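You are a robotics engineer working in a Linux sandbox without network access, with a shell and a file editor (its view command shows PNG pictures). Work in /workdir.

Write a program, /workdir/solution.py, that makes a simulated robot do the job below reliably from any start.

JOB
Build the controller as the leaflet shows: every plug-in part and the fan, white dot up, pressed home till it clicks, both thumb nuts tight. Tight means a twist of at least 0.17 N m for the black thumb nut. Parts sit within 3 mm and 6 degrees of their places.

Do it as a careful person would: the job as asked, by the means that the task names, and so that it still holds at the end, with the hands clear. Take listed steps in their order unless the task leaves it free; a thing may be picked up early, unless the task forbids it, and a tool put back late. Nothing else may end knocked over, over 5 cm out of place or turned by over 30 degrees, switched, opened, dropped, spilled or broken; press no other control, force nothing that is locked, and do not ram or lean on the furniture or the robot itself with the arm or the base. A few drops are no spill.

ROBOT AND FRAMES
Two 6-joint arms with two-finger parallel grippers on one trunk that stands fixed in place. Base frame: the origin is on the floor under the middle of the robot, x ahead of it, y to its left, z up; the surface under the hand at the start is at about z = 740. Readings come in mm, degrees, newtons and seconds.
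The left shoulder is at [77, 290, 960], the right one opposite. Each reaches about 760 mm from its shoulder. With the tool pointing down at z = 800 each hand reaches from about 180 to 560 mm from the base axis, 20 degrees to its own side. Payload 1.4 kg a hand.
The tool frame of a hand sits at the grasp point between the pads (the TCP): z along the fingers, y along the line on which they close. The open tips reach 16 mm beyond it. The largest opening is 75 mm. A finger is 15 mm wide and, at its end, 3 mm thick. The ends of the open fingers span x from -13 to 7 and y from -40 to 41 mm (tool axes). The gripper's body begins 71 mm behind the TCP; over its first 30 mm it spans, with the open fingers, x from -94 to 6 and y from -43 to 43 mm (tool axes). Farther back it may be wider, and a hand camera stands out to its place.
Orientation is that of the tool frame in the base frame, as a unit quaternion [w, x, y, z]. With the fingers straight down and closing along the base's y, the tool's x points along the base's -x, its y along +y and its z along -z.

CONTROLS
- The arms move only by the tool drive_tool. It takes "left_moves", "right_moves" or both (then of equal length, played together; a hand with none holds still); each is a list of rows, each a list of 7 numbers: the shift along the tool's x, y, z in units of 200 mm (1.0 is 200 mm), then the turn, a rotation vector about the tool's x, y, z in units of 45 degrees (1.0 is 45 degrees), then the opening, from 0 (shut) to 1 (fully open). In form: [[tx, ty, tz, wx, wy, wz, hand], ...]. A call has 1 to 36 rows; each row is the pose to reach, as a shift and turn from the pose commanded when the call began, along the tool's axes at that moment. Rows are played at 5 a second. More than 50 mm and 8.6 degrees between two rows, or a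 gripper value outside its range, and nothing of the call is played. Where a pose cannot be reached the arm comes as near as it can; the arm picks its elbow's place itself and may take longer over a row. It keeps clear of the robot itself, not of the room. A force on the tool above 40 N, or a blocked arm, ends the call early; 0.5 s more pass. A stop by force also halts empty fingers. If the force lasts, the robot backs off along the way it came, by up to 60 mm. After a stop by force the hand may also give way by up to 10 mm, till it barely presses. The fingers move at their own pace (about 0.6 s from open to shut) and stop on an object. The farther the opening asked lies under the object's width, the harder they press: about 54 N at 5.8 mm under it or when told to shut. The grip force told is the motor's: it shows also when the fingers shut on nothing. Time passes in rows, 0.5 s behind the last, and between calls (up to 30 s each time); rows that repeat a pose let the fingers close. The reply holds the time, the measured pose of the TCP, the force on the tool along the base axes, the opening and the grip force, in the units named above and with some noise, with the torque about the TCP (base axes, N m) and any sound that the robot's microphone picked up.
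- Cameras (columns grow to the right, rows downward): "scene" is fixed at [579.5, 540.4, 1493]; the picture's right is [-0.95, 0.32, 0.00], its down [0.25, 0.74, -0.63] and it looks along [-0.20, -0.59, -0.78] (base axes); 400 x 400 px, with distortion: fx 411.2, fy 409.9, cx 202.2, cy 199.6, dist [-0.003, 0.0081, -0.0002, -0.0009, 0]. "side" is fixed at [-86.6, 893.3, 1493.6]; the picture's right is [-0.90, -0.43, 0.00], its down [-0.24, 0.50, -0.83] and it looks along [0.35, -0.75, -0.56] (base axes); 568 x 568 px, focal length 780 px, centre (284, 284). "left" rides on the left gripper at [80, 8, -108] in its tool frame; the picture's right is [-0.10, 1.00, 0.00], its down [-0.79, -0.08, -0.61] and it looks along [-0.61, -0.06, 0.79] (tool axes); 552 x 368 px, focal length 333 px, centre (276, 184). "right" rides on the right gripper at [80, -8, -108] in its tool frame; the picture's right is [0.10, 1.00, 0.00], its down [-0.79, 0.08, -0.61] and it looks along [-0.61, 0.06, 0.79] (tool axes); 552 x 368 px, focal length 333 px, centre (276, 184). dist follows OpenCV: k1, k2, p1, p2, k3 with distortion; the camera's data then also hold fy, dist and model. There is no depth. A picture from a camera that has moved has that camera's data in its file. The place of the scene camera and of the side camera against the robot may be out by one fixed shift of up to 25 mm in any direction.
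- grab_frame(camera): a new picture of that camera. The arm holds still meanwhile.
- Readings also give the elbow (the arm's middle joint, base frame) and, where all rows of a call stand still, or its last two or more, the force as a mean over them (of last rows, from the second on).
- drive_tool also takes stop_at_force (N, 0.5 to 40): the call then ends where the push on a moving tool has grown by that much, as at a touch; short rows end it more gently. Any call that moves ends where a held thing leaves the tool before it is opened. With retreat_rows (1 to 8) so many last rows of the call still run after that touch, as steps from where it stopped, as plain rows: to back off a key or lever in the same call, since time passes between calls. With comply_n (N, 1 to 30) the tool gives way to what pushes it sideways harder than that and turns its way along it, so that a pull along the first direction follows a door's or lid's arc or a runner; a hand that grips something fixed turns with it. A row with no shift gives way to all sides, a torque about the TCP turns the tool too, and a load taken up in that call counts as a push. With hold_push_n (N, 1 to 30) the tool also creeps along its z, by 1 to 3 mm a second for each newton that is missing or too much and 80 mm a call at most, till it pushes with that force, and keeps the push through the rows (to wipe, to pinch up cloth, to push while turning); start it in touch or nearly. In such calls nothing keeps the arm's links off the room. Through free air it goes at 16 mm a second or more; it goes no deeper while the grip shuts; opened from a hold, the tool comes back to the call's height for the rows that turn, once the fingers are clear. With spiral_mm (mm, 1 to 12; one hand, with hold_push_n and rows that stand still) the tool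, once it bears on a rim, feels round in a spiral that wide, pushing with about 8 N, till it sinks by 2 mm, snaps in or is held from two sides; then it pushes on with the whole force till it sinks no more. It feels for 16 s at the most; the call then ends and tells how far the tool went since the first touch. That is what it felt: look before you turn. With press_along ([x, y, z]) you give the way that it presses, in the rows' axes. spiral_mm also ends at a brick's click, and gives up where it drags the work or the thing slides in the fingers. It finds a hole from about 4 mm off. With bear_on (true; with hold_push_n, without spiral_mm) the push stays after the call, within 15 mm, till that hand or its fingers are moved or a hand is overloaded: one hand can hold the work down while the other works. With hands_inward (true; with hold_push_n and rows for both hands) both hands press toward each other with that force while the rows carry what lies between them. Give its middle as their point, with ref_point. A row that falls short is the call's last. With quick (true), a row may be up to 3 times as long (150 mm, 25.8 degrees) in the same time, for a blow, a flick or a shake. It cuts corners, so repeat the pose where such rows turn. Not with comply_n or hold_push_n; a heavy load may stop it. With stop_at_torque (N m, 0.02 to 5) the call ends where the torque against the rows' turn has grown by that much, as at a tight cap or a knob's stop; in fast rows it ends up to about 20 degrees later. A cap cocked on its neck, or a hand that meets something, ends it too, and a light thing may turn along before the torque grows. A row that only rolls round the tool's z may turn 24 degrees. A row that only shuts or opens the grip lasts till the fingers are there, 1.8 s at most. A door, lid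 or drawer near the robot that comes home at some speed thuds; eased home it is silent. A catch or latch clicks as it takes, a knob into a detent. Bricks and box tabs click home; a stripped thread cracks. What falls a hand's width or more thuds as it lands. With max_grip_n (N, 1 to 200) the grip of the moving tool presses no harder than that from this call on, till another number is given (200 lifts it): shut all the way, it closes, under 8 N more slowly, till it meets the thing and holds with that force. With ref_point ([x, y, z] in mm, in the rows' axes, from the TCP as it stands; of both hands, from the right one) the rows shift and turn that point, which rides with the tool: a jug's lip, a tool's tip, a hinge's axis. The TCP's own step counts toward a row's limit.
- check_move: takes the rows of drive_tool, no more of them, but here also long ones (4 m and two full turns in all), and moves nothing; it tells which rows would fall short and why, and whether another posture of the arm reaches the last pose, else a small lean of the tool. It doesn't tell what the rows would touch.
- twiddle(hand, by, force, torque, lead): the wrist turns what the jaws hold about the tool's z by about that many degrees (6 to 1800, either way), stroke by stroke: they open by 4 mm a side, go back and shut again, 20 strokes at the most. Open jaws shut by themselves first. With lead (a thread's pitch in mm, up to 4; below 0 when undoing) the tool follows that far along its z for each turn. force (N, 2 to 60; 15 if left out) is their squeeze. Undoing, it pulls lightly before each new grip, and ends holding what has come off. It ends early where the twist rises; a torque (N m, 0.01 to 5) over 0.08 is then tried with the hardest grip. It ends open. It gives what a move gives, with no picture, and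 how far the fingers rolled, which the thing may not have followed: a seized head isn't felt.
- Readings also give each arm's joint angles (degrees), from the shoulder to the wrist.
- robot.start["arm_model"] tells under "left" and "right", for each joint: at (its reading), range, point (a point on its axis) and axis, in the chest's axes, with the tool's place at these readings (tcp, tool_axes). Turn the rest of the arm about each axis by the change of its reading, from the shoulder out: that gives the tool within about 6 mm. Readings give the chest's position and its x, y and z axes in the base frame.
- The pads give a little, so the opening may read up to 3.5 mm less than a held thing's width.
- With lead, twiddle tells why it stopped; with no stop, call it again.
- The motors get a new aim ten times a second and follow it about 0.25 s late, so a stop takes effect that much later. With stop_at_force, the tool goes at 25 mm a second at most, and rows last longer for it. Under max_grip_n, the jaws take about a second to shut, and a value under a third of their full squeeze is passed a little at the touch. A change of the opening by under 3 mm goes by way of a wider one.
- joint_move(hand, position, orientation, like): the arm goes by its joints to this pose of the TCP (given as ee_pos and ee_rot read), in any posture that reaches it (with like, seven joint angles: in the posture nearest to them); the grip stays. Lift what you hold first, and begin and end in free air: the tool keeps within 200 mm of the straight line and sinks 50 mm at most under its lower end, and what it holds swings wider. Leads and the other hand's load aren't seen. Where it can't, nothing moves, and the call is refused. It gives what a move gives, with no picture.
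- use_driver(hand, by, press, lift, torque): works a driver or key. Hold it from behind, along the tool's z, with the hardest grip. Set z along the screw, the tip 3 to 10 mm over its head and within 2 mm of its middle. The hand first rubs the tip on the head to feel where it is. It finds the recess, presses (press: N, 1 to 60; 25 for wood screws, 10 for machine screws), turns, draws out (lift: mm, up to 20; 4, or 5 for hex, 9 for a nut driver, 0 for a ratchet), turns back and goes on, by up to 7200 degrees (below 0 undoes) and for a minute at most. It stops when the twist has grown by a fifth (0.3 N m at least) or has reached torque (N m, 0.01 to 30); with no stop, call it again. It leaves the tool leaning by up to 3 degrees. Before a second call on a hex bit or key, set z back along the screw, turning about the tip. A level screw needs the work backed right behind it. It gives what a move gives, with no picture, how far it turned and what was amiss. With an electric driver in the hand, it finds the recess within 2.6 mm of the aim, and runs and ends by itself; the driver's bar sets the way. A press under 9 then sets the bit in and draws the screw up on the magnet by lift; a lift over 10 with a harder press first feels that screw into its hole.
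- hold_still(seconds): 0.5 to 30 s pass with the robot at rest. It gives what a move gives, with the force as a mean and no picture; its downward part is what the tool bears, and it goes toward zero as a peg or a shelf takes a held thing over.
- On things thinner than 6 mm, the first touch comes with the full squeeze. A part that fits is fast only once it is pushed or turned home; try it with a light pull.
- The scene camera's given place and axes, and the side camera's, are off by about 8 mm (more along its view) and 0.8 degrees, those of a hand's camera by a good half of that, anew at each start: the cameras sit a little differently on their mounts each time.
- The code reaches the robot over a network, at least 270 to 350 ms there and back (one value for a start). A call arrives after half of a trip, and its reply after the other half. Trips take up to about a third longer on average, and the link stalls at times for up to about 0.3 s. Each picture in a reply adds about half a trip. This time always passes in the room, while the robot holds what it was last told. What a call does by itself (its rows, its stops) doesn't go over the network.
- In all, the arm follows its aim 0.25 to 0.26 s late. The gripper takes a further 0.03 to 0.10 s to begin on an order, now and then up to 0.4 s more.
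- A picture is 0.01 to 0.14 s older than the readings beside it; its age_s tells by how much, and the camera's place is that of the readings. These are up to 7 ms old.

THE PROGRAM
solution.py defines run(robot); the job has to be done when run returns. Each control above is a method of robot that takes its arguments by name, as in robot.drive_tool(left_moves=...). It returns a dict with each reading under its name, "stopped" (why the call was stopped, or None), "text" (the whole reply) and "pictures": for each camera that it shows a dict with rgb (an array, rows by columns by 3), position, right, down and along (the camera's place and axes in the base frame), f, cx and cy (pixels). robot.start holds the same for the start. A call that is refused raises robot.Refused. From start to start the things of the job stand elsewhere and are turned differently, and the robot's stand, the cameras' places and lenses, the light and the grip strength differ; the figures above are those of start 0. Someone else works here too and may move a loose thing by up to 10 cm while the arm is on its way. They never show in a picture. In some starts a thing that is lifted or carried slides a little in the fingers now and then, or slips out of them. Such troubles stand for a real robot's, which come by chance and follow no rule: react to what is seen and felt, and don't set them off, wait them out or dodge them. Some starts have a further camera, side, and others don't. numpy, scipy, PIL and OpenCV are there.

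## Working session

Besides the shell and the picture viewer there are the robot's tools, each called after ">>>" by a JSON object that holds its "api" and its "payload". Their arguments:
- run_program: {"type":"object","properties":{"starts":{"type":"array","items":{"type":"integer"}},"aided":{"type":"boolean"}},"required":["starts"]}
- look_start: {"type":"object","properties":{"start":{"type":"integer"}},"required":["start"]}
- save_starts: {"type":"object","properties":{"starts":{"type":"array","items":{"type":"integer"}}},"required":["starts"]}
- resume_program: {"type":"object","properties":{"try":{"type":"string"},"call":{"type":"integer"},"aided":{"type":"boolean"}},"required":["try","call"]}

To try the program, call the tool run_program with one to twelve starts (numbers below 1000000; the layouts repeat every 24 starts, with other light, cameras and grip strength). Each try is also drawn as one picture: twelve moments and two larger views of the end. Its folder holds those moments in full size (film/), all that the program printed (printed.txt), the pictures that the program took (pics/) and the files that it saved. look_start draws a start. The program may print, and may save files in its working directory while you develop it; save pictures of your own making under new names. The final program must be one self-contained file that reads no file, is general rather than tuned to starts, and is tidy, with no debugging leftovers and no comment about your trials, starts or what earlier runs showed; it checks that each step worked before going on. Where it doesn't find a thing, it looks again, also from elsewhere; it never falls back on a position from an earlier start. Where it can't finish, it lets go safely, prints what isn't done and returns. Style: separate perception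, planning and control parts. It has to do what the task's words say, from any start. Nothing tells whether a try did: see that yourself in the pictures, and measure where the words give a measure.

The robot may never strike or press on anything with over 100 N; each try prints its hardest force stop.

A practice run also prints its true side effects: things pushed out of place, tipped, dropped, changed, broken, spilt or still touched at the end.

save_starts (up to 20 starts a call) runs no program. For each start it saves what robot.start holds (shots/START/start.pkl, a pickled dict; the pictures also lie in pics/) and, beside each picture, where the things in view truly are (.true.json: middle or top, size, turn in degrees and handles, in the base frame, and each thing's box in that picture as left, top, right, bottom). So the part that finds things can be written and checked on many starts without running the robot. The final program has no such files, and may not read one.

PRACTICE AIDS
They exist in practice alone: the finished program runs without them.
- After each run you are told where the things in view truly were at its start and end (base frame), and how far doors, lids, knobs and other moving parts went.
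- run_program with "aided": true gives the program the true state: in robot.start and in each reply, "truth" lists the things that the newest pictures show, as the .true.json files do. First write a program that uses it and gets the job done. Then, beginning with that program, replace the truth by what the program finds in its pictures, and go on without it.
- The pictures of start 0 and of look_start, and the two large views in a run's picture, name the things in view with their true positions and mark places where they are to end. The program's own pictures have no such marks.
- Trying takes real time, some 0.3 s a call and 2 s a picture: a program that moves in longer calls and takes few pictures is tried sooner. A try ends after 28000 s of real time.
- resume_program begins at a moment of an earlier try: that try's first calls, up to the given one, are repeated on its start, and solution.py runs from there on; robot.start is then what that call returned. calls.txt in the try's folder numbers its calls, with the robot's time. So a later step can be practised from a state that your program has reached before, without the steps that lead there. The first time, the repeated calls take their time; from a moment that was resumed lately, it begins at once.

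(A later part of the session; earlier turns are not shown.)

```bash
cd /workdir/dev; cat src/55_finder.py; cat log.py; cat aid.py; cat q2.py; cat q3.py
```

```text
# ======================================================================================================================
# Perception: finding the things
# ======================================================================================================================

class Sighting:
    """A pose at which pictures may show a thing. From a `merit` of 1 on they show it clearly."""

    def __init__(self, kind, T, merit):
        self.pose, self.middle, self.merit, self.clear = T, apply(T, kind.shape.middle), merit, merit >= 1


class Finder:
    """Finds things in pictures and enters them into the world."""

    STANDING = {'holders': MAT_THICKNESS, 'board': MAT_THICKNESS + REST_HEIGHT, 'base': MAT_THICKNESS, 'bridge': MAT_THICKNESS + REST_HEIGHT}
    FARTHEST = 790

    def __init__(self, world):
        self.world = world

    def single_views(self, pictures, kind, bottom, doubt):
        """Where single pictures show a large thing, the clearest first: (length of outline on edges, picture, pose seen from the camera)."""
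        swept = [(score, picture, T) for picture in pictures
                 for score, T in sweep(TopView([picture], 5), kind.shape, bottom, yaws=(0, 360 / len(kind.symmetries)))]
        found = []
        for _, picture, T in sorted(swept, key=lambda entry: -entry[0])[:7]:
            guesses = [inv(picture.camera) @ T @ pose(rz(turn)) for turn in range(0, 360 // len(kind.symmetries), 180)]
            fit = max((Fit(picture, kind.shape, X, doubt) for X in guesses), key=lambda fit: fit.support)
            if fit.good(0.55):
                found.append(((fit.support - 0.45) * fit.seen * fit.pose[2, 3] / picture.f, picture, fit.pose))
        return sorted(found, key=lambda entry: -entry[0])

    def set_up(self, pictures):
        """Finds the large things, and with them the errors of the arms."""
        world = self.world
        sightings = {name: self.single_views(pictures, KINDS[name], TABLE_TOP + height, spread(6, 6, 20, 4, 4, 4))
                     for name, height in self.STANDING.items()}
        for name, height in self.STANDING.items():
            thing, kind = world.one(name), KINDS[name]
            for _, picture, X in sightings[name]:
                world.note_move(picture.hand, picture.joints)
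                T = world.camera(picture) @ X
                if thing is None:
                    thing = Thing(kind, T)
                    world.put(thing, resting(kind.shape, rz(yaw_of(T)), *thing.middle[:2], TABLE_TOP + height),
                              spread(40, 40, 0.2 if name == 'holders' else 6, 0.15, 0.15, 8))
                turn = min(kind.symmetries, key=lambda turn: abs(wrap(yaw_of(T @ turn) - yaw_of(thing.pose))))
                world.measure(picture, thing, guess=X @ turn)
        if any(world.lacks(KINDS[name]) for name in self.STANDING):
            return False
        world.rests = [(thing.shape, thing.pose) for thing in world.of_kind('board') + world.of_kind('bridge')]
        for thing in world.things:
            bottom = thing.pose[2, 3] + thing.shape.low[2] - TABLE_TOP
            world.pin(thing, 2, min(np.array([0, MAT_THICKNESS, MAT_THICKNESS + REST_HEIGHT]) - bottom, key=abs), 0.25)
        for picture in pictures:
            world.observe(picture)
        return True

    def relocate(self, pictures, thing):
        """Finds a large thing anew. What is built together with it has moved along."""
        world, kind = self.world, thing.kind
        together = world.assembly() if thing in world.assembly() else []
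        bottom = thing.pose[2, 3] + kind.shape.low[2] if together else TABLE_TOP + MAT_THICKNESS + 4
        for _, picture, X in self.single_views(pictures, kind, bottom, spread(6, 6, 20, 6, 6, 4))[:1]:
            T = picture.camera @ X
            T = min(T @ kind.symmetries, key=lambda turned: abs(wrap(yaw_of(turned) - yaw_of(thing.pose))))
            move = flat(*T[:2, 3], thing.pose[2, 3], yaw_of(T)) @ inv(flat(*thing.pose[:3, 3], yaw_of(thing.pose)))
            for member in together:
                world.put(member, move @ member.pose, spread(3, 3, 0.3, 0.15, 0.15, 1.5))
            if not together:
                world.put(thing, T, spread(3, 3, 4, 2, 2, 1.5))
            return True
        return False

    def find_fixtures(self, pictures):
        """Enters the leaflet, the green cloth and the blue binder as obstacles."""
        view = TopView(pictures, 3)
        view.allowed = view.xy[..., 0] > self.world.one('holders').middle[0] + 100
        self.world.fixtures += [(STAND, T) for _, T in sweep(view, CARD, TABLE_TOP, yaws=(-30, 30))]
        for stuff, height, taper in ((GREEN, 40, 0.6), (BLUE, 330, 1.0)):
            patches = (view.mean([self.unexplained(picture, stuff) for picture in pictures], TABLE_TOP) > 0.4) & self.open_cells(view)
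            patches = cv2.morphologyEx(patches.astype(np.uint8), cv2.MORPH_OPEN, np.ones((7, 7)))
            patches = cv2.dilate(patches, np.ones((7, 7))) if stuff == BLUE else patches
            for contour in cv2.findContours(patches, cv2.RETR_EXTERNAL, cv2.CHAIN_APPROX_SIMPLE)[0]:
                if cv2.contourArea(contour) * view.cell ** 2 > 2600:
                    columns, rows = cv2.approxPolyDP(cv2.convexHull(contour), 1, True)[:, 0].T
                    foot = view.xy[rows, columns]
                    top = foot.mean(0) + taper * (foot - foot.mean(0))
                    solid = Solid([(*p, TABLE_TOP) for p in foot], [(*p, TABLE_TOP + height) for p in top], stuff)
                    self.world.fixtures.append((Shape([solid]), np.eye(4)))

    def open_cells(self, view):
        """The cells that no tall fixture stands on."""
        points = np.dstack([view.xy, np.full(view.xy.shape[:2], TABLE_TOP + 1)])
        return np.all([shape.distance(apply(inv(T), points)) > 0 for shape, T in self.world.fixtures if shape.high[2] - shape.low[2] > 45], 0)

    def unexplained(self, picture, stuff):
        """The picture's likeness to a stuff, but nowhere above 0 where a known thing accounts for it."""
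        alike = (BLACK, HOLE, GREY, METAL, MIRROR) if stuff == BLACK else (stuff,)
        solids = [(apply(thing.pose, solid.corners), solid.stuff) for thing in self.world.things if not thing.hand for solid in thing.shape.solids]
        known = np.zeros(picture.free.shape, np.uint8)
        for corners, own in sorted(solids, key=lambda solid: solid[0][:, 2].max()):
            picture.fill(known, apply(inv(picture.camera), corners), int(own in alike))
        return np.minimum(likeness(picture, stuff), 1 - cv2.dilate(known, np.ones((7, 7))))

    def polish(self, pictures, kind, T, level):
        """Fits a pose to the edges in several pictures. Returns it with the mean share of its outline that lies on edges."""
        upright = level and abs(T[2, 2]) > 0.99
        doubt = spread(2.5, 2.5, 2, *[1 if upright else 8] * 2, 0.01 if kind.round and upright else 8, frame=T)
        centred = adjoint(shift(*kind.shape.middle))
        doubt, sway, supports = centred @ doubt @ centred.T, spread(0.8, 0.8, 0.8, 0.3, 0.3, 0.3), []
        for picture in pictures + pictures[:1]:
            others = self.world.around(picture, picture.camera, Thing(kind, T), T)
            fit = Fit(picture, kind.shape, inv(picture.camera) @ T, doubt + sway, others)
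            supports.append((fit.support - 0.01 * fit.surprise, fit.seen + 1))
            if fit.good(0.35):
                gain = doubt @ np.linalg.inv(doubt + sway)
                T = T @ untwist(gain @ fit.twist)
                doubt = doubt - gain @ (doubt + sway - np.linalg.inv(np.linalg.inv(doubt + sway) + fit.information)) @ gain.T
        supports, weights = zip(*supports[1:])
        return T, np.average(supports, weights=weights)

    @staticmethod
    def closest(pictures, kind, point):
        """The three pictures that show a thing at the point best."""
        rated = []
        for picture in pictures:
            ring = apply(inv(picture.camera), point + 0.6 * kind.shape.radius * np.vstack([np.eye(3), -np.eye(3)]))
            shown = np.mean(picture.shows(picture.project(ring)))
            if ring[0, 2] > 60 and shown > 0.4:
                rated.append((ring[0, 2] / shown ** 2, picture))
        return [picture for _, picture in sorted(rated, key=lambda entry: entry[0])[:3]]

    def identify(self, pictures, kind, point, leaning):
        """The best sighting of a small thing near the point."""
        pictures, best = self.closest(pictures, kind, point), (-1, resting(kind.shape, np.eye(3), *point[:2], TABLE_TOP), 0)
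        if pictures and kind.colour == WHITE:
            return max([Sighting(kind, *best[1:]), *self.tubes(TopView(pictures, 1.2, point[:2], (70, 70)), kind, 1, point)], key=lambda s: s.merit)
        stuffs = set(kind.shape.stuff) & {kind.colour, BLACK, WHITE}
        evidence = [{stuff: self.unexplained(picture, stuff) for stuff in stuffs} for picture in pictures]
        for score, T, level in best_attitudes(pictures, evidence, kind, point, self.world.ground(point[:2]), leaning) if pictures else ():
            T, support = self.polish(pictures, kind, T, level)
            if 0.7 * min(score, 0.9) + support + 0.03 * level > best[0]:
                best = 0.7 * min(score, 0.9) + support + 0.03 * level, T, min(support / 0.48, 0.6 + 5 * score)
        return Sighting(kind, *best[1:])

    def tubes(self, view, kind, count, point=None):
        """Sightings of a pale tube, standing or lying, by its edges alone."""
        ground, found = self.world.ground(view.xy), []
        for other in self.world.of_kind(kind.name):
            view.allowed &= np.linalg.norm(view.xy - other.middle[:2], axis=2) > 12
        if point is not None:
            view.allowed &= np.linalg.norm(view.xy - point[:2], axis=2) < 25
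        for tilt, yaws, needed in ((0, (0, 1), 0.27), (90, (0, 180), 0.42)):
            for score, T in sweep(view, kind.shape, ground, tilt, yaws, count):
                found.append(Sighting(kind, T, score / needed))
        return found

    def spots(self, view, kind, count):
        """Places at which the pictures show the colour of a kind of thing."""
        height = self.world.ground(view.xy) + kind.shape.middle[2]
        colour = view.mean([np.maximum(self.unexplained(picture, kind.colour), 0) for picture in view.pictures], height)
        size = kind.shape.radius / view.cell
        disc = cv2.getStructuringElement(cv2.MORPH_ELLIPSE, (2 * round(0.7 * size) + 1,) * 2).astype(np.float32)
        inside, around = cv2.filter2D(colour, -1, disc / disc.sum()), cv2.GaussianBlur(colour, (0, 0), 1.3 * size)
        score = cv2.GaussianBlur(inside, (0, 0), 0.2 * size) - 1.3 * around - 0.004
        return [np.r_[view.xy[cell], height[cell]] for cell in view.peaks(score, kind.shape.radius, count)]

    def sightings(self, pictures, kind, leaning=False):
        """Where the pictures may show small things of a kind that are not known yet, the clearest first."""
        view, count = TopView(pictures, 1.5 if kind.colour == WHITE else 2.5), kind.count - len(self.world.of_kind(kind.name)) + 2
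        view.allowed = self.open_cells(view) & (view.xy[..., 0] < self.FARTHEST)
        if kind.colour == WHITE:
            found = self.tubes(view, kind, count)
        else:
            found = [self.identify(pictures, kind, point, leaning) for point in self.spots(view, kind, count)]
        found.sort(key=lambda sighting: -sighting.merit)
        return [s for k, s in enumerate(found) if all(np.linalg.norm(s.middle - other.middle) > 0.8 * kind.shape.radius for other in found[:k])]

    def enter(self, thing, sighting, picture=None):
        """Puts a small thing into the world, and ties it to the camera if one has just seen it."""
        T, shape = sighting.pose, thing.shape
        tilt = angle_between(T[:3, 2], UP)
        if tilt < 8:
            T = pose(turn_onto(T[:3, 2], UP) @ T[:3, :3], T[:3, 3])
            T[:3, 3] += sighting.middle - apply(T, shape.middle)
            ground = float(self.world.ground(sighting.middle[:2]))
            T[2, 3] = ground if abs(T[2, 3] - ground) < 3.5 else T[2, 3]
        doubt = spread(2, 2, 0.5, 0.5, 0.5, 0.01 if thing.kind.round else 4) if tilt < 8 else spread(2, 2, 1.5, 3, 3, 3, frame=T)
        self.world.put(thing, T, doubt)
        if picture:
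            self.world.measure(picture, thing)
        return thing
import sys, os, traceback
LOG=open('log.txt','w');STATE=dict(calls=0,truth=None,job=None,pics=[],cpu=time.process_time())
def say(*a): print(*a,file=LOG,flush=True)
def short(r,h):
    t=' '.join(l for l in r['text'].splitlines() if not any(l.startswith(k) for k in('left_','right_','chest','clock','truth')))
    t=re.sub(r"(left|right) joints allow a turn about the tool's z of: \[[^]]*\]|stopped in row.*|the (left|right) tool went since the first touch:",'',t)
    t=re.sub(r'stops so far: \d+, the hardest at','max',t)
    return f"F{np.round(r[h+'_wrist_force']).astype(int)} Tz{r[h+'_ft_torque'][2]} w{r[h+'_grip_width']} {re.sub(r'stopped in row|; the commanded.*','',r['stopped'] or '')} {' '.join(t.split())[:150]}"
def true_of(name,near):
    c=[x for x in STATE['truth'] or [] if kind_of(x)==name]
    return min(c,key=lambda x:np.linalg.norm(np.array(x['centre'])-near)) if c else None
def vs_truth(th,P=None):
    W=STATE['job'].world;P=th.pose if P is None else P;m=apply(P,th.shape.middle);x=true_of(th.kind.name,m)
    if not x: return ''
    return f" [err {(m-x['centre']).round(1)} y{0 if th.kind.round else wrap(yaw_of(P)-x['yaw'],360/len(th.kind.symmetries)):.0f} t{angle_between(P[:3,2],UP):.0f}/{x['tilt']:.0f}]"
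def hook(cls,name,before=None,after=None):
    f=getattr(cls,name)
    def g(self,*a,**k):
        if before: before(self,*a,**k)
        r=f(self,*a,**k)
        if after: after(self,r,*a,**k)
        return r
    setattr(cls,name,g)
def _call(s,r,name,**k):
    STATE['calls']+=1
    h='left' if 'left_moves' in k else 'right'
    if (r['stopped'] and 'spiral_mm' not in k) or 'out of reach' in r['text'] or 'thud' in r['text']: say(f'   ! c{STATE["calls"]}',short(r,h))
hook(Link,'call',after=_call)
def _picture(self,data=None):
    r=self.link.robot.grab_frame(camera=self.name);STATE['calls']+=1;STATE['truth']=r.get('truth');STATE['data']=r['pictures'][self.name]
    return _old_picture(self,STATE['data'])
_old_picture=Hand.picture;Hand.picture=_picture
def _observe(s,fits,p):
    if hasattr(p,'logged'): return
    p.logged=1;load=s.load_of(p.hand)
    d=STATE['data'];STATE['pics'].append(dict(call=STATE['calls'],hand=p.hand,opening=p.opening,camera=p.camera,truth=STATE['truth'],joints=p.joints,eye=s.arms[p.hand].eye,
        data={k:(np.asarray(v) if k!='rgb' else cv2.imencode('.png',np.asarray(v))[1]) for k,v in d.items() if k in('rgb','f','cx','cy','right','down','along','position')},
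        things=[(t.kind.name,t.pose if not t.hand else p.camera@inv(s.arms[p.hand].eye)@t.grip,t.hand,t.built_in) for t in s.things]))
    say(f'   look#{len(STATE["pics"])-1} c{STATE["calls"]} {p.hand[0]}',' '.join(f'{"*" if t.hand else ""}{t.kind.name[:3]}{f.support*100:.0f}'+(f'/{f.surprise:.0f}' if f.surprise>9 else '') for t,f in fits.items()),
        vs_truth(load,p.camera@inv(s.arms[p.hand].eye)@load.grip) if load else '')
hook(World,'observe',after=_observe)
hook(Finder,'identify',after=lambda s,r,pics,kind,pt,lean: lean and say(f'   identify {kind.name} {pt.round()} -> {r.middle.round()} merit {r.merit:.2f} tilt {angle_between(r.pose[:3,2],UP):.0f}'))
hook(Finder,'enter',after=lambda s,r,th,si,p=None: say(f'  enter {th.kind.name} {th.middle.round()} m{si.merit:.2f}',vs_truth(th)))
hook(Scout,'search',before=lambda s,th: say('  SEARCH',th.kind.name),after=lambda s,r,th: say('  search ->',r))
hook(Arms,'calibrate',after=lambda s,r,h: say('eye',h.name,twist(inv(camera_mount(h.name))@h.arm.eye)))
hook(Arms,'go',after=lambda s,r,h,T,o=None: h.miss(T)>10 and say(f'   go miss {h.miss(T):.0f}',T[:3,3].round(),h.joints.round()))
def _pick(s,tr):
    T=tr.thing.pose@tr.take@tr.grasp;say(f'  pick c{STATE["calls"]} {tr.hand} final={tr.final} w{tr.width} at{T[:3,3].round()} lean{angle_between(T[:3,2],-UP):.0f} q{s.world.arms[tr.hand].joints_for(T).round()} grasp{tr.grasp[:3,3].round(1)}'+('' if tr.final else f' to{tr.target[:3,3].round()} tilt{angle_between(tr.target[:3,2],UP):.0f}'))
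hook(Fitter,'pick',before=_pick)
hook(World,'take',after=lambda s,r,th,h,found,planned: say(f'   shut w{STATE["job"].arms.hands[h].width} off',twist(found@inv(planned))[:3].round(1),vs_truth(th)))
def _push(s,r,force,*a,**k):
    J=STATE['job'];th=J.world.load_of(s.name);st=J.open_steps[0]
    if th:
        P=inv(st.goal(J.world))@s.pose@th.grip;say(f'    push{force} c{STATE["calls"]}',P[:3,3].round(1),'' if th.kind.round else f'y{wrap(yaw_of(P),90):.1f}',short(r,s.name))
hook(Hand,'push',after=_push)
def _play(s,r,aims,**k):
    J=STATE['job'];th=J.world.load_of(s.name)
    if th and th.kind.name=='nut' and ('stop_at_torque' in k or (len(aims)==3 and aims[0] is aims[1])):
        P=inv(J.open_steps[0].goal(J.world))@s.pose@th.grip;say(f'    turn{len(aims)}',P[:3,3].round(1),short(s.link.reply,s.name))
hook(Hand,'play',after=_play)
def _mounted(s,r,step,turn):
    say('   left at',twist(inv(step.goal(s.world)@r)@s.thing.pose).round(1),s.thing.confirmed,vs_truth(s.thing))
hook(Fitter,'mount',after=_mounted)
def _freeze(J):
    W=J.world;ix=lambda t:None if t is None else W.things.index(t)
    return dict(cov=W.cov,arms={h:(a.errors,a.eye) for h,a in W.arms.items()},last=W.last_joints,fix=[([(s.corners,s.stuff) for s in sh.solids],T) for sh,T in W.fixtures],
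      rests=[(n,T) for n,(sh,T) in zip(('board','bridge'),W.rests)],left=len(J.open_steps),busy=J.arms.busy,hands={h:(x.opening,x.aim) for h,x in J.arms.hands.items()},
      things=[(t.kind.name,t.pose,t.rows,ix(t.parent),t.seat,t.built_in,t.misses,t.failures) for t in W.things])
def thaw(W,C):
    W.cov,W.last_joints=C['cov'].copy(),dict(C['last'])
    for h,(e,y) in C['arms'].items(): W.arms[h].errors,W.arms[h].eye=e.copy(),y
    W.fixtures=[(Shape([Solid(c[:len(c)//2],c[len(c)//2:],st) for c,st in so]),T) for so,T in C['fix']];W.rests=[(KINDS[n].shape,T) for n,T in C['rests']]
    W.things=[Thing(KINDS[x[0]],x[1]) for x in C['things']]
    for t,x in zip(W.things,C['things']): t.rows,t.parent,t.seat,t.built_in,t.misses,t.failures=x[2],None if x[3] is None else W.things[x[3]],x[4],x[5],x[6],list(x[7])
def _attempt(s,step):
    say(f'== {step.kind.name} c{STATE["calls"]} t{s.arms.link.reply["clock"]:.0f} cpu{time.process_time()-STATE["cpu"]:.0f}')
    pickle.dump(_freeze(s),open(f'state{STATE["calls"]}.pkl','wb'))
hook(Job,'attempt',before=_attempt)
def _init(s,r,robot): STATE['job']=s;STATE['truth']=robot.start.get('truth')
hook(Job,'__init__',after=_init)
if 'RESUME' in globals():
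    def _prepare(s):
        C=pickle.load(open(f'/workdir/runs/{RESUME[0]}/state{RESUME[1]}.pkl','rb'));thaw(s.world,C);STATE['calls']=RESUME[1]
        s.open_steps=LEAFLET[-C['left']:];s.arms.busy=C['busy'];s.arms.link.call('hold_still',seconds=.5)
        for h,(o,a) in C['hands'].items(): s.arms.hands[h].opening,s.arms.hands[h].aim=o,a
    Job.prepare=_prepare
_run=run;_print=print
def print(*a,**k):
    if 'file' in k: return _print(*a,**k)
    _print(*a,**k);say('PRINT',*a)
def run(robot):
    try: _run(robot)
    except Exception: say(traceback.format_exc());_print(traceback.format_exc()[-600:])
    finally:
        say(f'END c{STATE["calls"]} t{STATE["job"].arms.link.reply["clock"]:.0f} cpu{time.process_time()-STATE["cpu"]:.0f}');pickle.dump(STATE['pics'],open('pics.pkl','wb'))
import pickle, time
np.set_printoptions(precision=2, suppress=True, linewidth=170)
NAMES={'fan bridge':'bridge','main board':'board','controller base':'base','thumb nut':'nut','black fan':'fan','terminal':'terminal','processor':'processor','driver':'driver','fuse':'fuse','spacer':'spacer','relay':'relay'}
def kind_of(x): return next((v for n,v in NAMES.items() if n in x['name']),None)
def truth_world(W,T):
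    for x in T:
        k=KINDS[kind_of(x)];P=flat(0,0,0,x['yaw']);P[:3,3]=np.array(x['centre'])-P[:3,:3]@k.shape.middle
        P[2,3]={'board':758.6,'base':755.8,'bridge':760}.get(k.name,740 if x['foot_top_z'][0]<744 else 749)
        W.put(Thing(k,P),P,spread(1,1,.2,.2,.2,.7))
    if W.one('board'):
        b=W.one('board').pose;P=flat(b[0,3]-40,b[1,3]+237,749,-90);W.put(Thing(KINDS['holders'],P),P,spread(2,2,.01,.01,.01,1))
def brief(r,h):
    t=[l for l in r['text'].splitlines() if not any(l.startswith(k) for k in('left_','right_','chest','clock','truth'))]
    return f"t{r['clock']:.0f} pos{np.array(r[h+'_ee_pos'])} F{np.array(r[h+'_wrist_force'])} T{np.array(r[h+'_ft_torque'])} w{r[h+'_grip_width']} g{r[h+'_finger_force']} {r['stopped']} | "+' '.join(t)[:400]
# plans the whole job offline in stored worlds
from lib import *
exec(open('/workdir/dev/log.py').read().split('def _freeze')[1].join(['def _freeze','']).split('def _attempt')[0])
def plan(name,verbose=False):
    C=pickle.load(open(name,'rb'));W=World();thaw(W,C);W.fixtures[0]=(TRUNK,np.eye(4));PL=Planner(W);t0=time.time()
    for step in LEAFLET[-C['left']:]:
        loose=[t for t in W.of_kind(step.kind.name) if not t.built_in]
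        if not loose: print('  missing',step.kind.name);continue
        th=loose[0]
        for k in range(5):
            t=time.time();tr=PL.transfer(th,step);t=time.time()-t
            if tr is None: print('  NO WAY',th.kind.name,th.middle.round(),'tilt %.0f'%angle_between(th.pose[:3,2],UP));break
            T=th.pose@tr.take@tr.grasp;E=tr.target@tr.leave@tr.grasp;q=W.arms[tr.hand].joints_for(np.array([T,E]))
            room=[clearance(hand_shape(tr.width,FINGER_PLAY),X[None],W.obstacles([th]),8)[0] for X in(T,E)]
            if verbose or not tr.final or k or strain(q).max()>1.2 or min(room)<0:
                print(f'  {th.kind.name} {th.middle.round()} tilt{angle_between(th.pose[:3,2],UP):.0f} {tr.hand} w{tr.width} lean{angle_between(T[:3,2],-UP):.0f}/{angle_between(E[:3,2],-UP):.0f} strain{strain(q).round(1)} room{np.round(room,1)}',
                  'final' if tr.final else f'-> {tr.target[:3,3].round()} tilt{angle_between(tr.target[:3,2],UP):.0f}',f'{t:.0f}s')
            th.pose=tr.target@tr.leave
            if tr.final: break
        th.pose=step.goal(W);W.build_in(th,W.one(step.parent),step.seat)
    print(name,f'{time.time()-t0:.0f}s',flush=True)
if __name__=='__main__':
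    for s in sys.argv[1:] or DATA: plan(f'/workdir/dev/w{s}.pkl' if str(s).isdigit() else s)
from q2 import *
import os
def world(s):
    C=pickle.load(open(f'/workdir/dev/w{s}.pkl','rb'));W=World();thaw(W,C);W.fixtures[0]=(TRUNK,np.eye(4));return W
CASES=[(26,'processor',(636,103)),(32,'driver',(715,34)),(33,'processor',(580,225)),(34,'terminal',(658,122)),(36,'driver',(317,119)),(42,'terminal',(508,187))]
if __name__=='__main__':
  ims=[]
  for s,n,xy in CASES:
    W=world(s);th=min(W.of_kind(n),key=lambda t:np.linalg.norm(t.middle[:2]-xy));b=W.one('board');b.pose=LEAFLET[0].goal(W)
    S=Stop(W,th,th.pose);ok=np.isfinite(S.costs).any(0);print(s,n,'axes',th.pose[:3,:3].T.round(2).tolist(),'grasps',ok.size,'reachable',ok.sum())
    for w in np.unique(S.grasps.widths):
        m=ok&(S.grasps.widths==w)
        if m.any():
            per=[clearance(hand_shape(w,FINGER_PLAY),S.tools[m],[o],8) for o in W.obstacles([th])];room=np.min(per,0);k=room.argmax()
            names=[t.kind.name for t in W.things if t is not th]+['fix%d'%i for i in range(len(W.fixtures))]+['mat']
            print('   w',w,m.sum(),'best room %.1f'%room[k],'lean %.0f'%angle_between(S.tools[m][k][:3,2],-UP),[(a,round(p[k],1)) for a,p in zip(names,per) if p[k]<room[k]+1][:4])
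    step=next(x for x in LEAFLET if x.kind.name==n);E=Stop(W,th,step.goal(W),step.rim+18).check();print('   end',np.isfinite(E.costs).any(0).sum(),'start',np.isfinite(S.check().costs).any(0).sum(),len(Planner(W).free_spots(th)))
    D=data(s);recs=[r for r in D['recs'] if r['tag'][0]==n and np.linalg.norm(np.array(r['tag'][1][:2])-xy)<40]
    ims+=[crop(r,np.array(r['tag'][1]),55,270) for r in recs[:2]]
  os.remove('/workdir/pics/m.png') if os.path.exists('/workdir/pics/m.png') else 0
  sheet(ims,4,labels=[c[0] for c in CASES for _ in(0,1)])
```

```bash
cd /workdir/runs; ls; sed -n 1,140p 020_start0/log.txt | cut -c1-190
```

```text
002_start1
004_start0
005_start0
006_start13
006_start3
007_start18
008_start3
009_start0
010_start0
011_start0
012_start0
013_start0
013_start7
014_start0
015_start0
016_start0
017_start0
018_start0
019_start26
019_start30
019_start32
019_start33
019_start34
019_start36
019_start42
019_start43
019_start45
019_start46
020_start0
020_start26
021_start0
eye left [-1.59 -3.24  4.84 -0.17  0.02  0.05]
eye right [ 1.14 -0.49  2.47 -0.12  0.03  0.13]
   look#0 c3 l  
   look#1 c5 l  
   look#2 c7 l  
   look#3 c9 l  
   look#4 c11 l  
   look#5 c13 l  
   look#6 c16 r  
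   look#7 c18 r  
   look#8 c20 r  
   look#9 c22 r  
   look#10 c24 r  
   look#11 c26 r  
  enter fan [ 441. -283.  759.] m1.98  [err [ -6.5 -11.8  -0.3] y-1 t0/0]
  enter nut [ 567. -274.  756.] m1.99  [err [ -6.2 -15.   -0. ] y0 t0/0]
  enter nut [ 574. -379.  756.] m1.99  [err [ -8.7 -15.   -0. ] y0 t0/0]
  enter processor [332. 278. 749.] m1.38  [err [ 6.6 -8.9 -0.2] y-2 t0/0]
  enter driver [612. 179. 759.] m1.93  [err [  5.  -15.7  -0.4] y-2 t0/0]
  enter driver [527. 196. 759.] m1.91  [err [  4.9 -13.5  -0.4] y-2 t0/0]
  enter driver [476. 147. 759.] m1.88  [err [  3.3 -12.   -0.4] y-1 t0/0]
  enter fuse [378. 126. 759.] m1.72  [err [ 3.1 -9.6 -0.2] y-1 t0/0]
  enter relay [359.  57. 760.] m1.98  [err [ 0.8 -9.6 -0. ] y-2 t0/0]
  enter terminal [443. 191. 760.] m1.94  [err [  4.4 -11.2  -0.2] y-1 t0/0]
  enter terminal [302. -76. 751.] m1.61  [err [-2.5 -8.6 -0.2] y-1 t0/0]
  enter spacer [ 312. -204.  762.] m2.31  [err [-5.5 -8.5  0. ] y0 t0/0]
  enter spacer [353. 194. 771.] m2.02  [err [ 3.  -9.5 -0. ] y0 t0/0]
== board c26 t39 cpu20
   look#12 c28 r bas81 boa88 
  pick c28 right final=True w26.0 at[ 553. -129.  783.] lean20 q[20. 58. 63. 39. 95. 20.] grasp[10.   4.5 24.2]
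   look#13 c30 r boa91 
   shut w25.4 off [ 0.6  0.2 -0.2]  [err [ -2.6 -14.5  -0.1] y-1 t0/0]
   look#14 c41 r *boa85 nut82 dri79  [err [ -1.7 -11.   -0.5] y-2 t0/0]
   look#15 c44 r *boa85 nut88 dri81  [err [ -2.4 -10.8  -1.2] y-1 t0/0]
    push4 c46 [-1.3 -0.1 48.8] y0.2 F[0 0 8] Tz0.02 w25.5  
    push4 c47 [-1.6  0.1 47.6] y0.0 F[ 1 -1  4] Tz0.08 w25.5  
    push4 c48 [-2.3 -0.9 47.1] y-0.1 F[-3 -3  2] Tz0.09 w25.5  
    push4 c49 [-2.4 -0.6 47.4] y0.3 F[-2 -1  4] Tz0.05 w25.5  
    push4 c50 [-1.6  0.2 47.5] y0.1 F[ 0 -1  4] Tz0.08 w25.5  
    push4 c51 [-1.6  0.  46.7] y0.0 F[ 1 -3  6] Tz0.14 w25.5  
   look#16 c54 r *boa84 nut70 dri70  [err [ -2.5 -10.7  -1.1] y-1 t1/1]
    push4 c57 [ 0.8  0.  48.2] y0.4 F[0 1 3] Tz-0.03 w25.5  
    push4 c58 [ 1.3  0.3 47.7] y0.4 F[0 1 3] Tz-0.06 w25.5  
    push4 c59 [ 1.3  0.3 47.5] y0.4 F[-3  0  3] Tz-0.04 w25.5  
    push4 c60 [ 1.   0.4 46.5] y0.6 F[0 3 8] Tz-0.1 w25.5  
    push4 c61 [ 0.7  0.4 46.2] y0.4 F[-3  0  0] Tz-0.06 w25.5  
   look#17 c64 r *boa85 dri77 nut91  [err [ -2.5 -11.2  -0.8] y-2 t1/1]
   look#18 c68 r *boa85 nut81 dri79  [err [ -2.7 -12.1  -0.1] y-2 t0/0]
    push4 c71 [-0.7 -0.5 50.4] y0.1 F[ 0  0 -1] Tz0.01 w25.5  
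    push4 c72 [-0.5 -0.  48.3] y0.2 F[0 3 6] Tz-0.05 w25.5  
    push4 c73 [-0.8 -0.6 21.1] y0.2 F[ 2  0 -1] Tz-0.04 w25.5  
    push4 c74 [-0.5 -0.3 -0.4] y0.3 F[2 2 6] Tz-0.05 w25.5  
    push5 c75 [-0.2 -0.1 -0.4] y0.2 F[1 0 4] Tz0.03 w25.5  
   look#19 c79 r boa91 bas67 hol91 nut80 dri83 
   left at [-0.   0.3 -0.  -0.  -0.   0.4] True  [err [ -2.3 -11.4  -0.2] y-1 t0/0]
== processor c79 t168 cpu26
   look#20 c82 l hol88 spa62 fus67 dri86 ter92 
   look#21 c84 l hol88 spa79 dri87 ter81 fus77 
   identify processor [332. 278. 749.] -> [332. 278. 749.] merit 1.30 tilt 0
  enter processor [333. 278. 749.] m1.30  [err [ 7.5 -9.1 -0.2] y-1 t0/0]
  pick c84 left final=True w16.0 at[329. 279. 768.] lean15 q[  2.  18. 139.  11.  86. -13.] grasp[-4.1  0.  27.8]
   look#22 c86 l pro67 spa27 bas80 fus70 dri86 rel83 
   shut w16.7 off [ 0.  0. -0.]  [err [ 7.2 -9.2 -0.3] y-1 t1/0]
   look#23 c96 l *pro65 bas65 boa77 spa13 ter74  [err [ -1.2 -11.1   0.1] y-1 t0/0]
   look#24 c98 l *pro71 bas65 boa83 spa5 ter75 fan94 nut88  [err [ -1.  -11.2  -0.5] y-1 t1/1]
    push25 c102 [-0.8 -0.2 -1.1] y0.0 F[-2  3 -1] Tz-0.04 w16.7  5 (left hand): it sank and bears again, or is held from two sides [-0.4, 0.6, -4.8] heard: snap
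   look#25 c106 l boa88 bas63 pro78 spa15 ter69 fan93 nut77 
   left at [-0.1 -0.4 -0.   0.6 -0.1 -0.6] True  [err [ -1.5 -11.5  -0.3] y-2 t1/1]
== driver c106 t215 cpu31
   look#26 c108 l bri93 bas76 boa74/9 fan96 ter82 nut77 nut85 
   look#27 c111 r bri76 bas86 spa7 ter82 rel83 
   identify spacer [ 312. -204.  762.] -> [ 313. -205.  762.] merit 2.24 tilt 0
  enter spacer [ 313. -206.  762.] m2.24  [err [-5.3 -9.8 -0. ] y0 t0/0]
   look#28 c114 l hol84 dri77 dri88 
   look#29 c116 l dri84 
   identify driver [612. 180. 758.] -> [612. 179. 758.] merit 1.88 tilt 0
  enter driver [612. 179. 759.] m1.88  [err [  5.1 -16.2  -0.3] y-2 t0/0]
  pick c116 left final=True w13.7 at[608. 178. 777.] lean25 q[12. 65. 52. 41. 99. 22.] grasp[ 0.   4.3 27.8]
   look#30 c118 l dri91 
   shut w13.0 off [ 0.5 -0.7 -0.5]  [err [  5.2 -16.3  -0.3] y-2 t0/0]
   look#31 c131 l *dri64 bas84 boa76/9 hol89 rel74 dri88 nut91  [err [ -0.5 -10.2  -0.8] y-1 t0/1]
    push25 c135 [-1.6  2.5 -1.9] y-0.2 F[0 0 3] Tz0.02 w12.9  5 (left hand): it sank and bears again, or is held from two sides [-0.1, -0.3, -4.8] heard: snap
   look#32 c139 l boa87 bas83 hol89 dri96 dri89 nut87 
   left at [-0.1 -0.1 -0.2  0.3 -0.1 -0.6] True  [err [ -0.8 -10.2  -0.5] y-1 t0/0]
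== driver c139 t282 cpu37
   look#33 c141 l hol88 ter90 dri86 
   look#34 c143 l hol95 
   identify driver [527. 196. 759.] -> [527. 197. 758.] merit 1.86 tilt 0
  enter driver [527. 197. 759.] m1.86  [err [  4.9 -13.4  -0.4] y-2 t0/0]
  pick c143 left final=True w13.7 at[523. 197. 776.] lean15 q[11. 51. 78. 38. 89.  1.] grasp[ 0.   4.  26.6]
   look#35 c145 l hol87 dri76 dri81 
   shut w13.0 off [ 0.   0.6 -0.2]  [err [  4.9 -13.4  -0.4] y-2 t0/0]
   look#36 c157 l *dri74 bas82 boa86 hol89 nut78  [err [ -2.3 -10.4   0.1] y-1 t0/1]
   look#37 c160 l *dri73 bas82 boa86 hol88 rel81 nut86  [err [-2.2 -9.9 -0.1] y-2 t0/1]
   look#38 c162 l *dri72 bas78 boa85 hol89 rel84 nut86  [err [-2.5 -9.9  0.4] y-1 t0/1]
    push25 c166 [ 0.5 -1.3 -1.5] y-0.6 F[-1  2  3] Tz-0.01 w12.9  5 (left hand): it sank and bears again, or is held from two sides [-0.1, 0.1, -5.0] heard: snap
   look#39 c170 l bas79 boa89 hol91 dri96 rel85 nut79 
   left at [-0.3 -0.1 -0.4  0.2 -0.3 -0.2] True  [err [ -1.6 -10.5  -0.7] y-1 t0/0]
== driver c170 t336 cpu44
   look#40 c172 l hol93 fus83 rel87 
   look#41 c174 l hol93 ter87 
   identify driver [477. 147. 759.] -> [477. 147. 758.] merit 1.83 tilt 0
  enter driver [476. 147. 759.] m1.83  [err [  3.5 -12.3  -0.3] y-1 t0/0]
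  pick c174 left final=True w13.7 at[475. 143. 776.] lean15 q[ 19.  49.  82.  51. 104.  88.] grasp[ 0.   4.  26.6]
   look#42 c176 l hol89 dri89 ter85 
   shut w13.0 off [ 0.1 -0.2  0.2]  [err [  3.5 -12.2  -0.4] y-1 t0/0]
   look#43 c187 l *dri65 bas78 boa83 hol88 nut79 nut87  [err [-2.9 -9.9  0.7] y-0 t0/1]
   look#44 c191 l *dri68 bas79 boa85 hol89 nut84 nut84  [err [-3.3 -9.9  0.3] y-0 t0/1]
    push25 c195 [-0.6 -1.5 -1.1] y-0.2 F[-2  2  2] Tz0.0 w12.9  5 (left hand): it sank and bears again, or is held from two sides [-0.9, 0.5, -5.2] heard: snap
   look#45 c199 l bas78 boa85 hol90 dri94 nut83 nut90 
   left at [ 0.2  0.1 -0.3  0.  -0.  -0.5] True  [err [ -2.5 -10.   -0.6] y-1 t0/0]
== fuse c199 t386 cpu51
   look#46 c201 l hol94 rel68 ter87 
   look#47 c203 l bas89 boa73 spa57 rel90 
   identify fuse [378. 126. 759.] -> [378. 126. 758.] merit 1.87 tilt 1
  enter fuse [378. 126. 759.] m1.87  [err [  2.9 -10.   -0.2] y-1 t0/0]
  pick c203 right final=True w6.0 at[377. 126. 777.] lean15 q[ 63.  69.  47.  61. 102. -95.] grasp[ 1.2  0.  27.7]
   look#48 c206 r spa44 ter85 rel96 fus92 
   shut w5.0 off [-0.5 -1.9 -3.5]  [err [ 3.1 -9.8 -0.1] y-1 t0/0]
   look#49 c217 r *fus91 bas95 boa68 spa39 ter79  [err [ -3.1 -11.4  -2. ] y-1 t1/1]
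    push25 c221 [ 3.   0.1 -0.3] y0.3 F[1 1 5] Tz-0.06 w5.0  5 (right hand): it sank and bears again, or is held from two sides [0.1, 0.3, -4.1] heard: snap
   look#50 c225 r bas95 boa63 spa46 fus97 ter75 
   left at [-0.7  0.1 -0.3 -0.1 -0.1  0.2] True  [err [ -3.4 -10.6  -1.5] y-2 t0/2]
== relay c225 t440 cpu55
   look#51 c227 r hol93 spa37 ter78 
   look#52 c229 r hol92 boa91 bas80 ter76 
   identify relay [359.  57. 760.] -> [360.  58. 759.] merit 1.87 tilt 0
  enter relay [359.  58. 760.] m1.87  [err [ 1.1 -9.3  0. ] y-2 t0/0]
  pick c229 right final=True w15.5 at[357.  56. 778.] lean10 q[51. 53. 73. 42. 88.  2.] grasp[-2.6  0.  28.9]
   look#53 c231 r bas79 hol93 rel90 spa68 
   shut w14.5 off [ 2.  -0.3  0.6]  [err [ 1.2 -9.4 -0.2] y-2 t0/0]
   look#54 c243 r *rel77 boa77 bas53 ter80  [err [ -3.7 -10.6  -1.2] y-1 t1/0]
   look#55 c247 r *rel77 boa82 bas50 ter78  [err [ -3.5 -10.4  -1.1] y-1 t1/1]
   look#56 c251 r *rel78 boa83 bas75 ter80  [err [-4.2 -9.7 -0.7] y-1 t1/0]
    push25 c255 [-2.3  1.6  4. ] y-0.3 F[0 1 8] Tz-0.02 w14.4  [0.0, 0.8, 0.0]
    push30 c256 [-1.5 -0.3 -1.7] y-0.0 F[-3 -2 28] Tz0.02 w14.4  
   look#57 c261 r *rel74 bas71 boa77 ter82  [err [ -3.6 -10.6  -1.3] y-2 t1/0]
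   look#58 c265 r *rel71 boa78 bas74 ter81  [err [ -4.  -10.6  -1.5] y-2 t1/1]
   look#59 c269 r *rel76 boa81/9 bas71 ter79  [err [ -3.4 -10.6  -1.4] y-2 t1/1]
    push25 c273 [-1.7 -1.3 -2.1] y0.3 F[0 0 5] Tz0.0 w14.4  5 (right hand): it sank and bears again, or is held from two sides [-0.1, 0.0, -3.2] heard: snap
```

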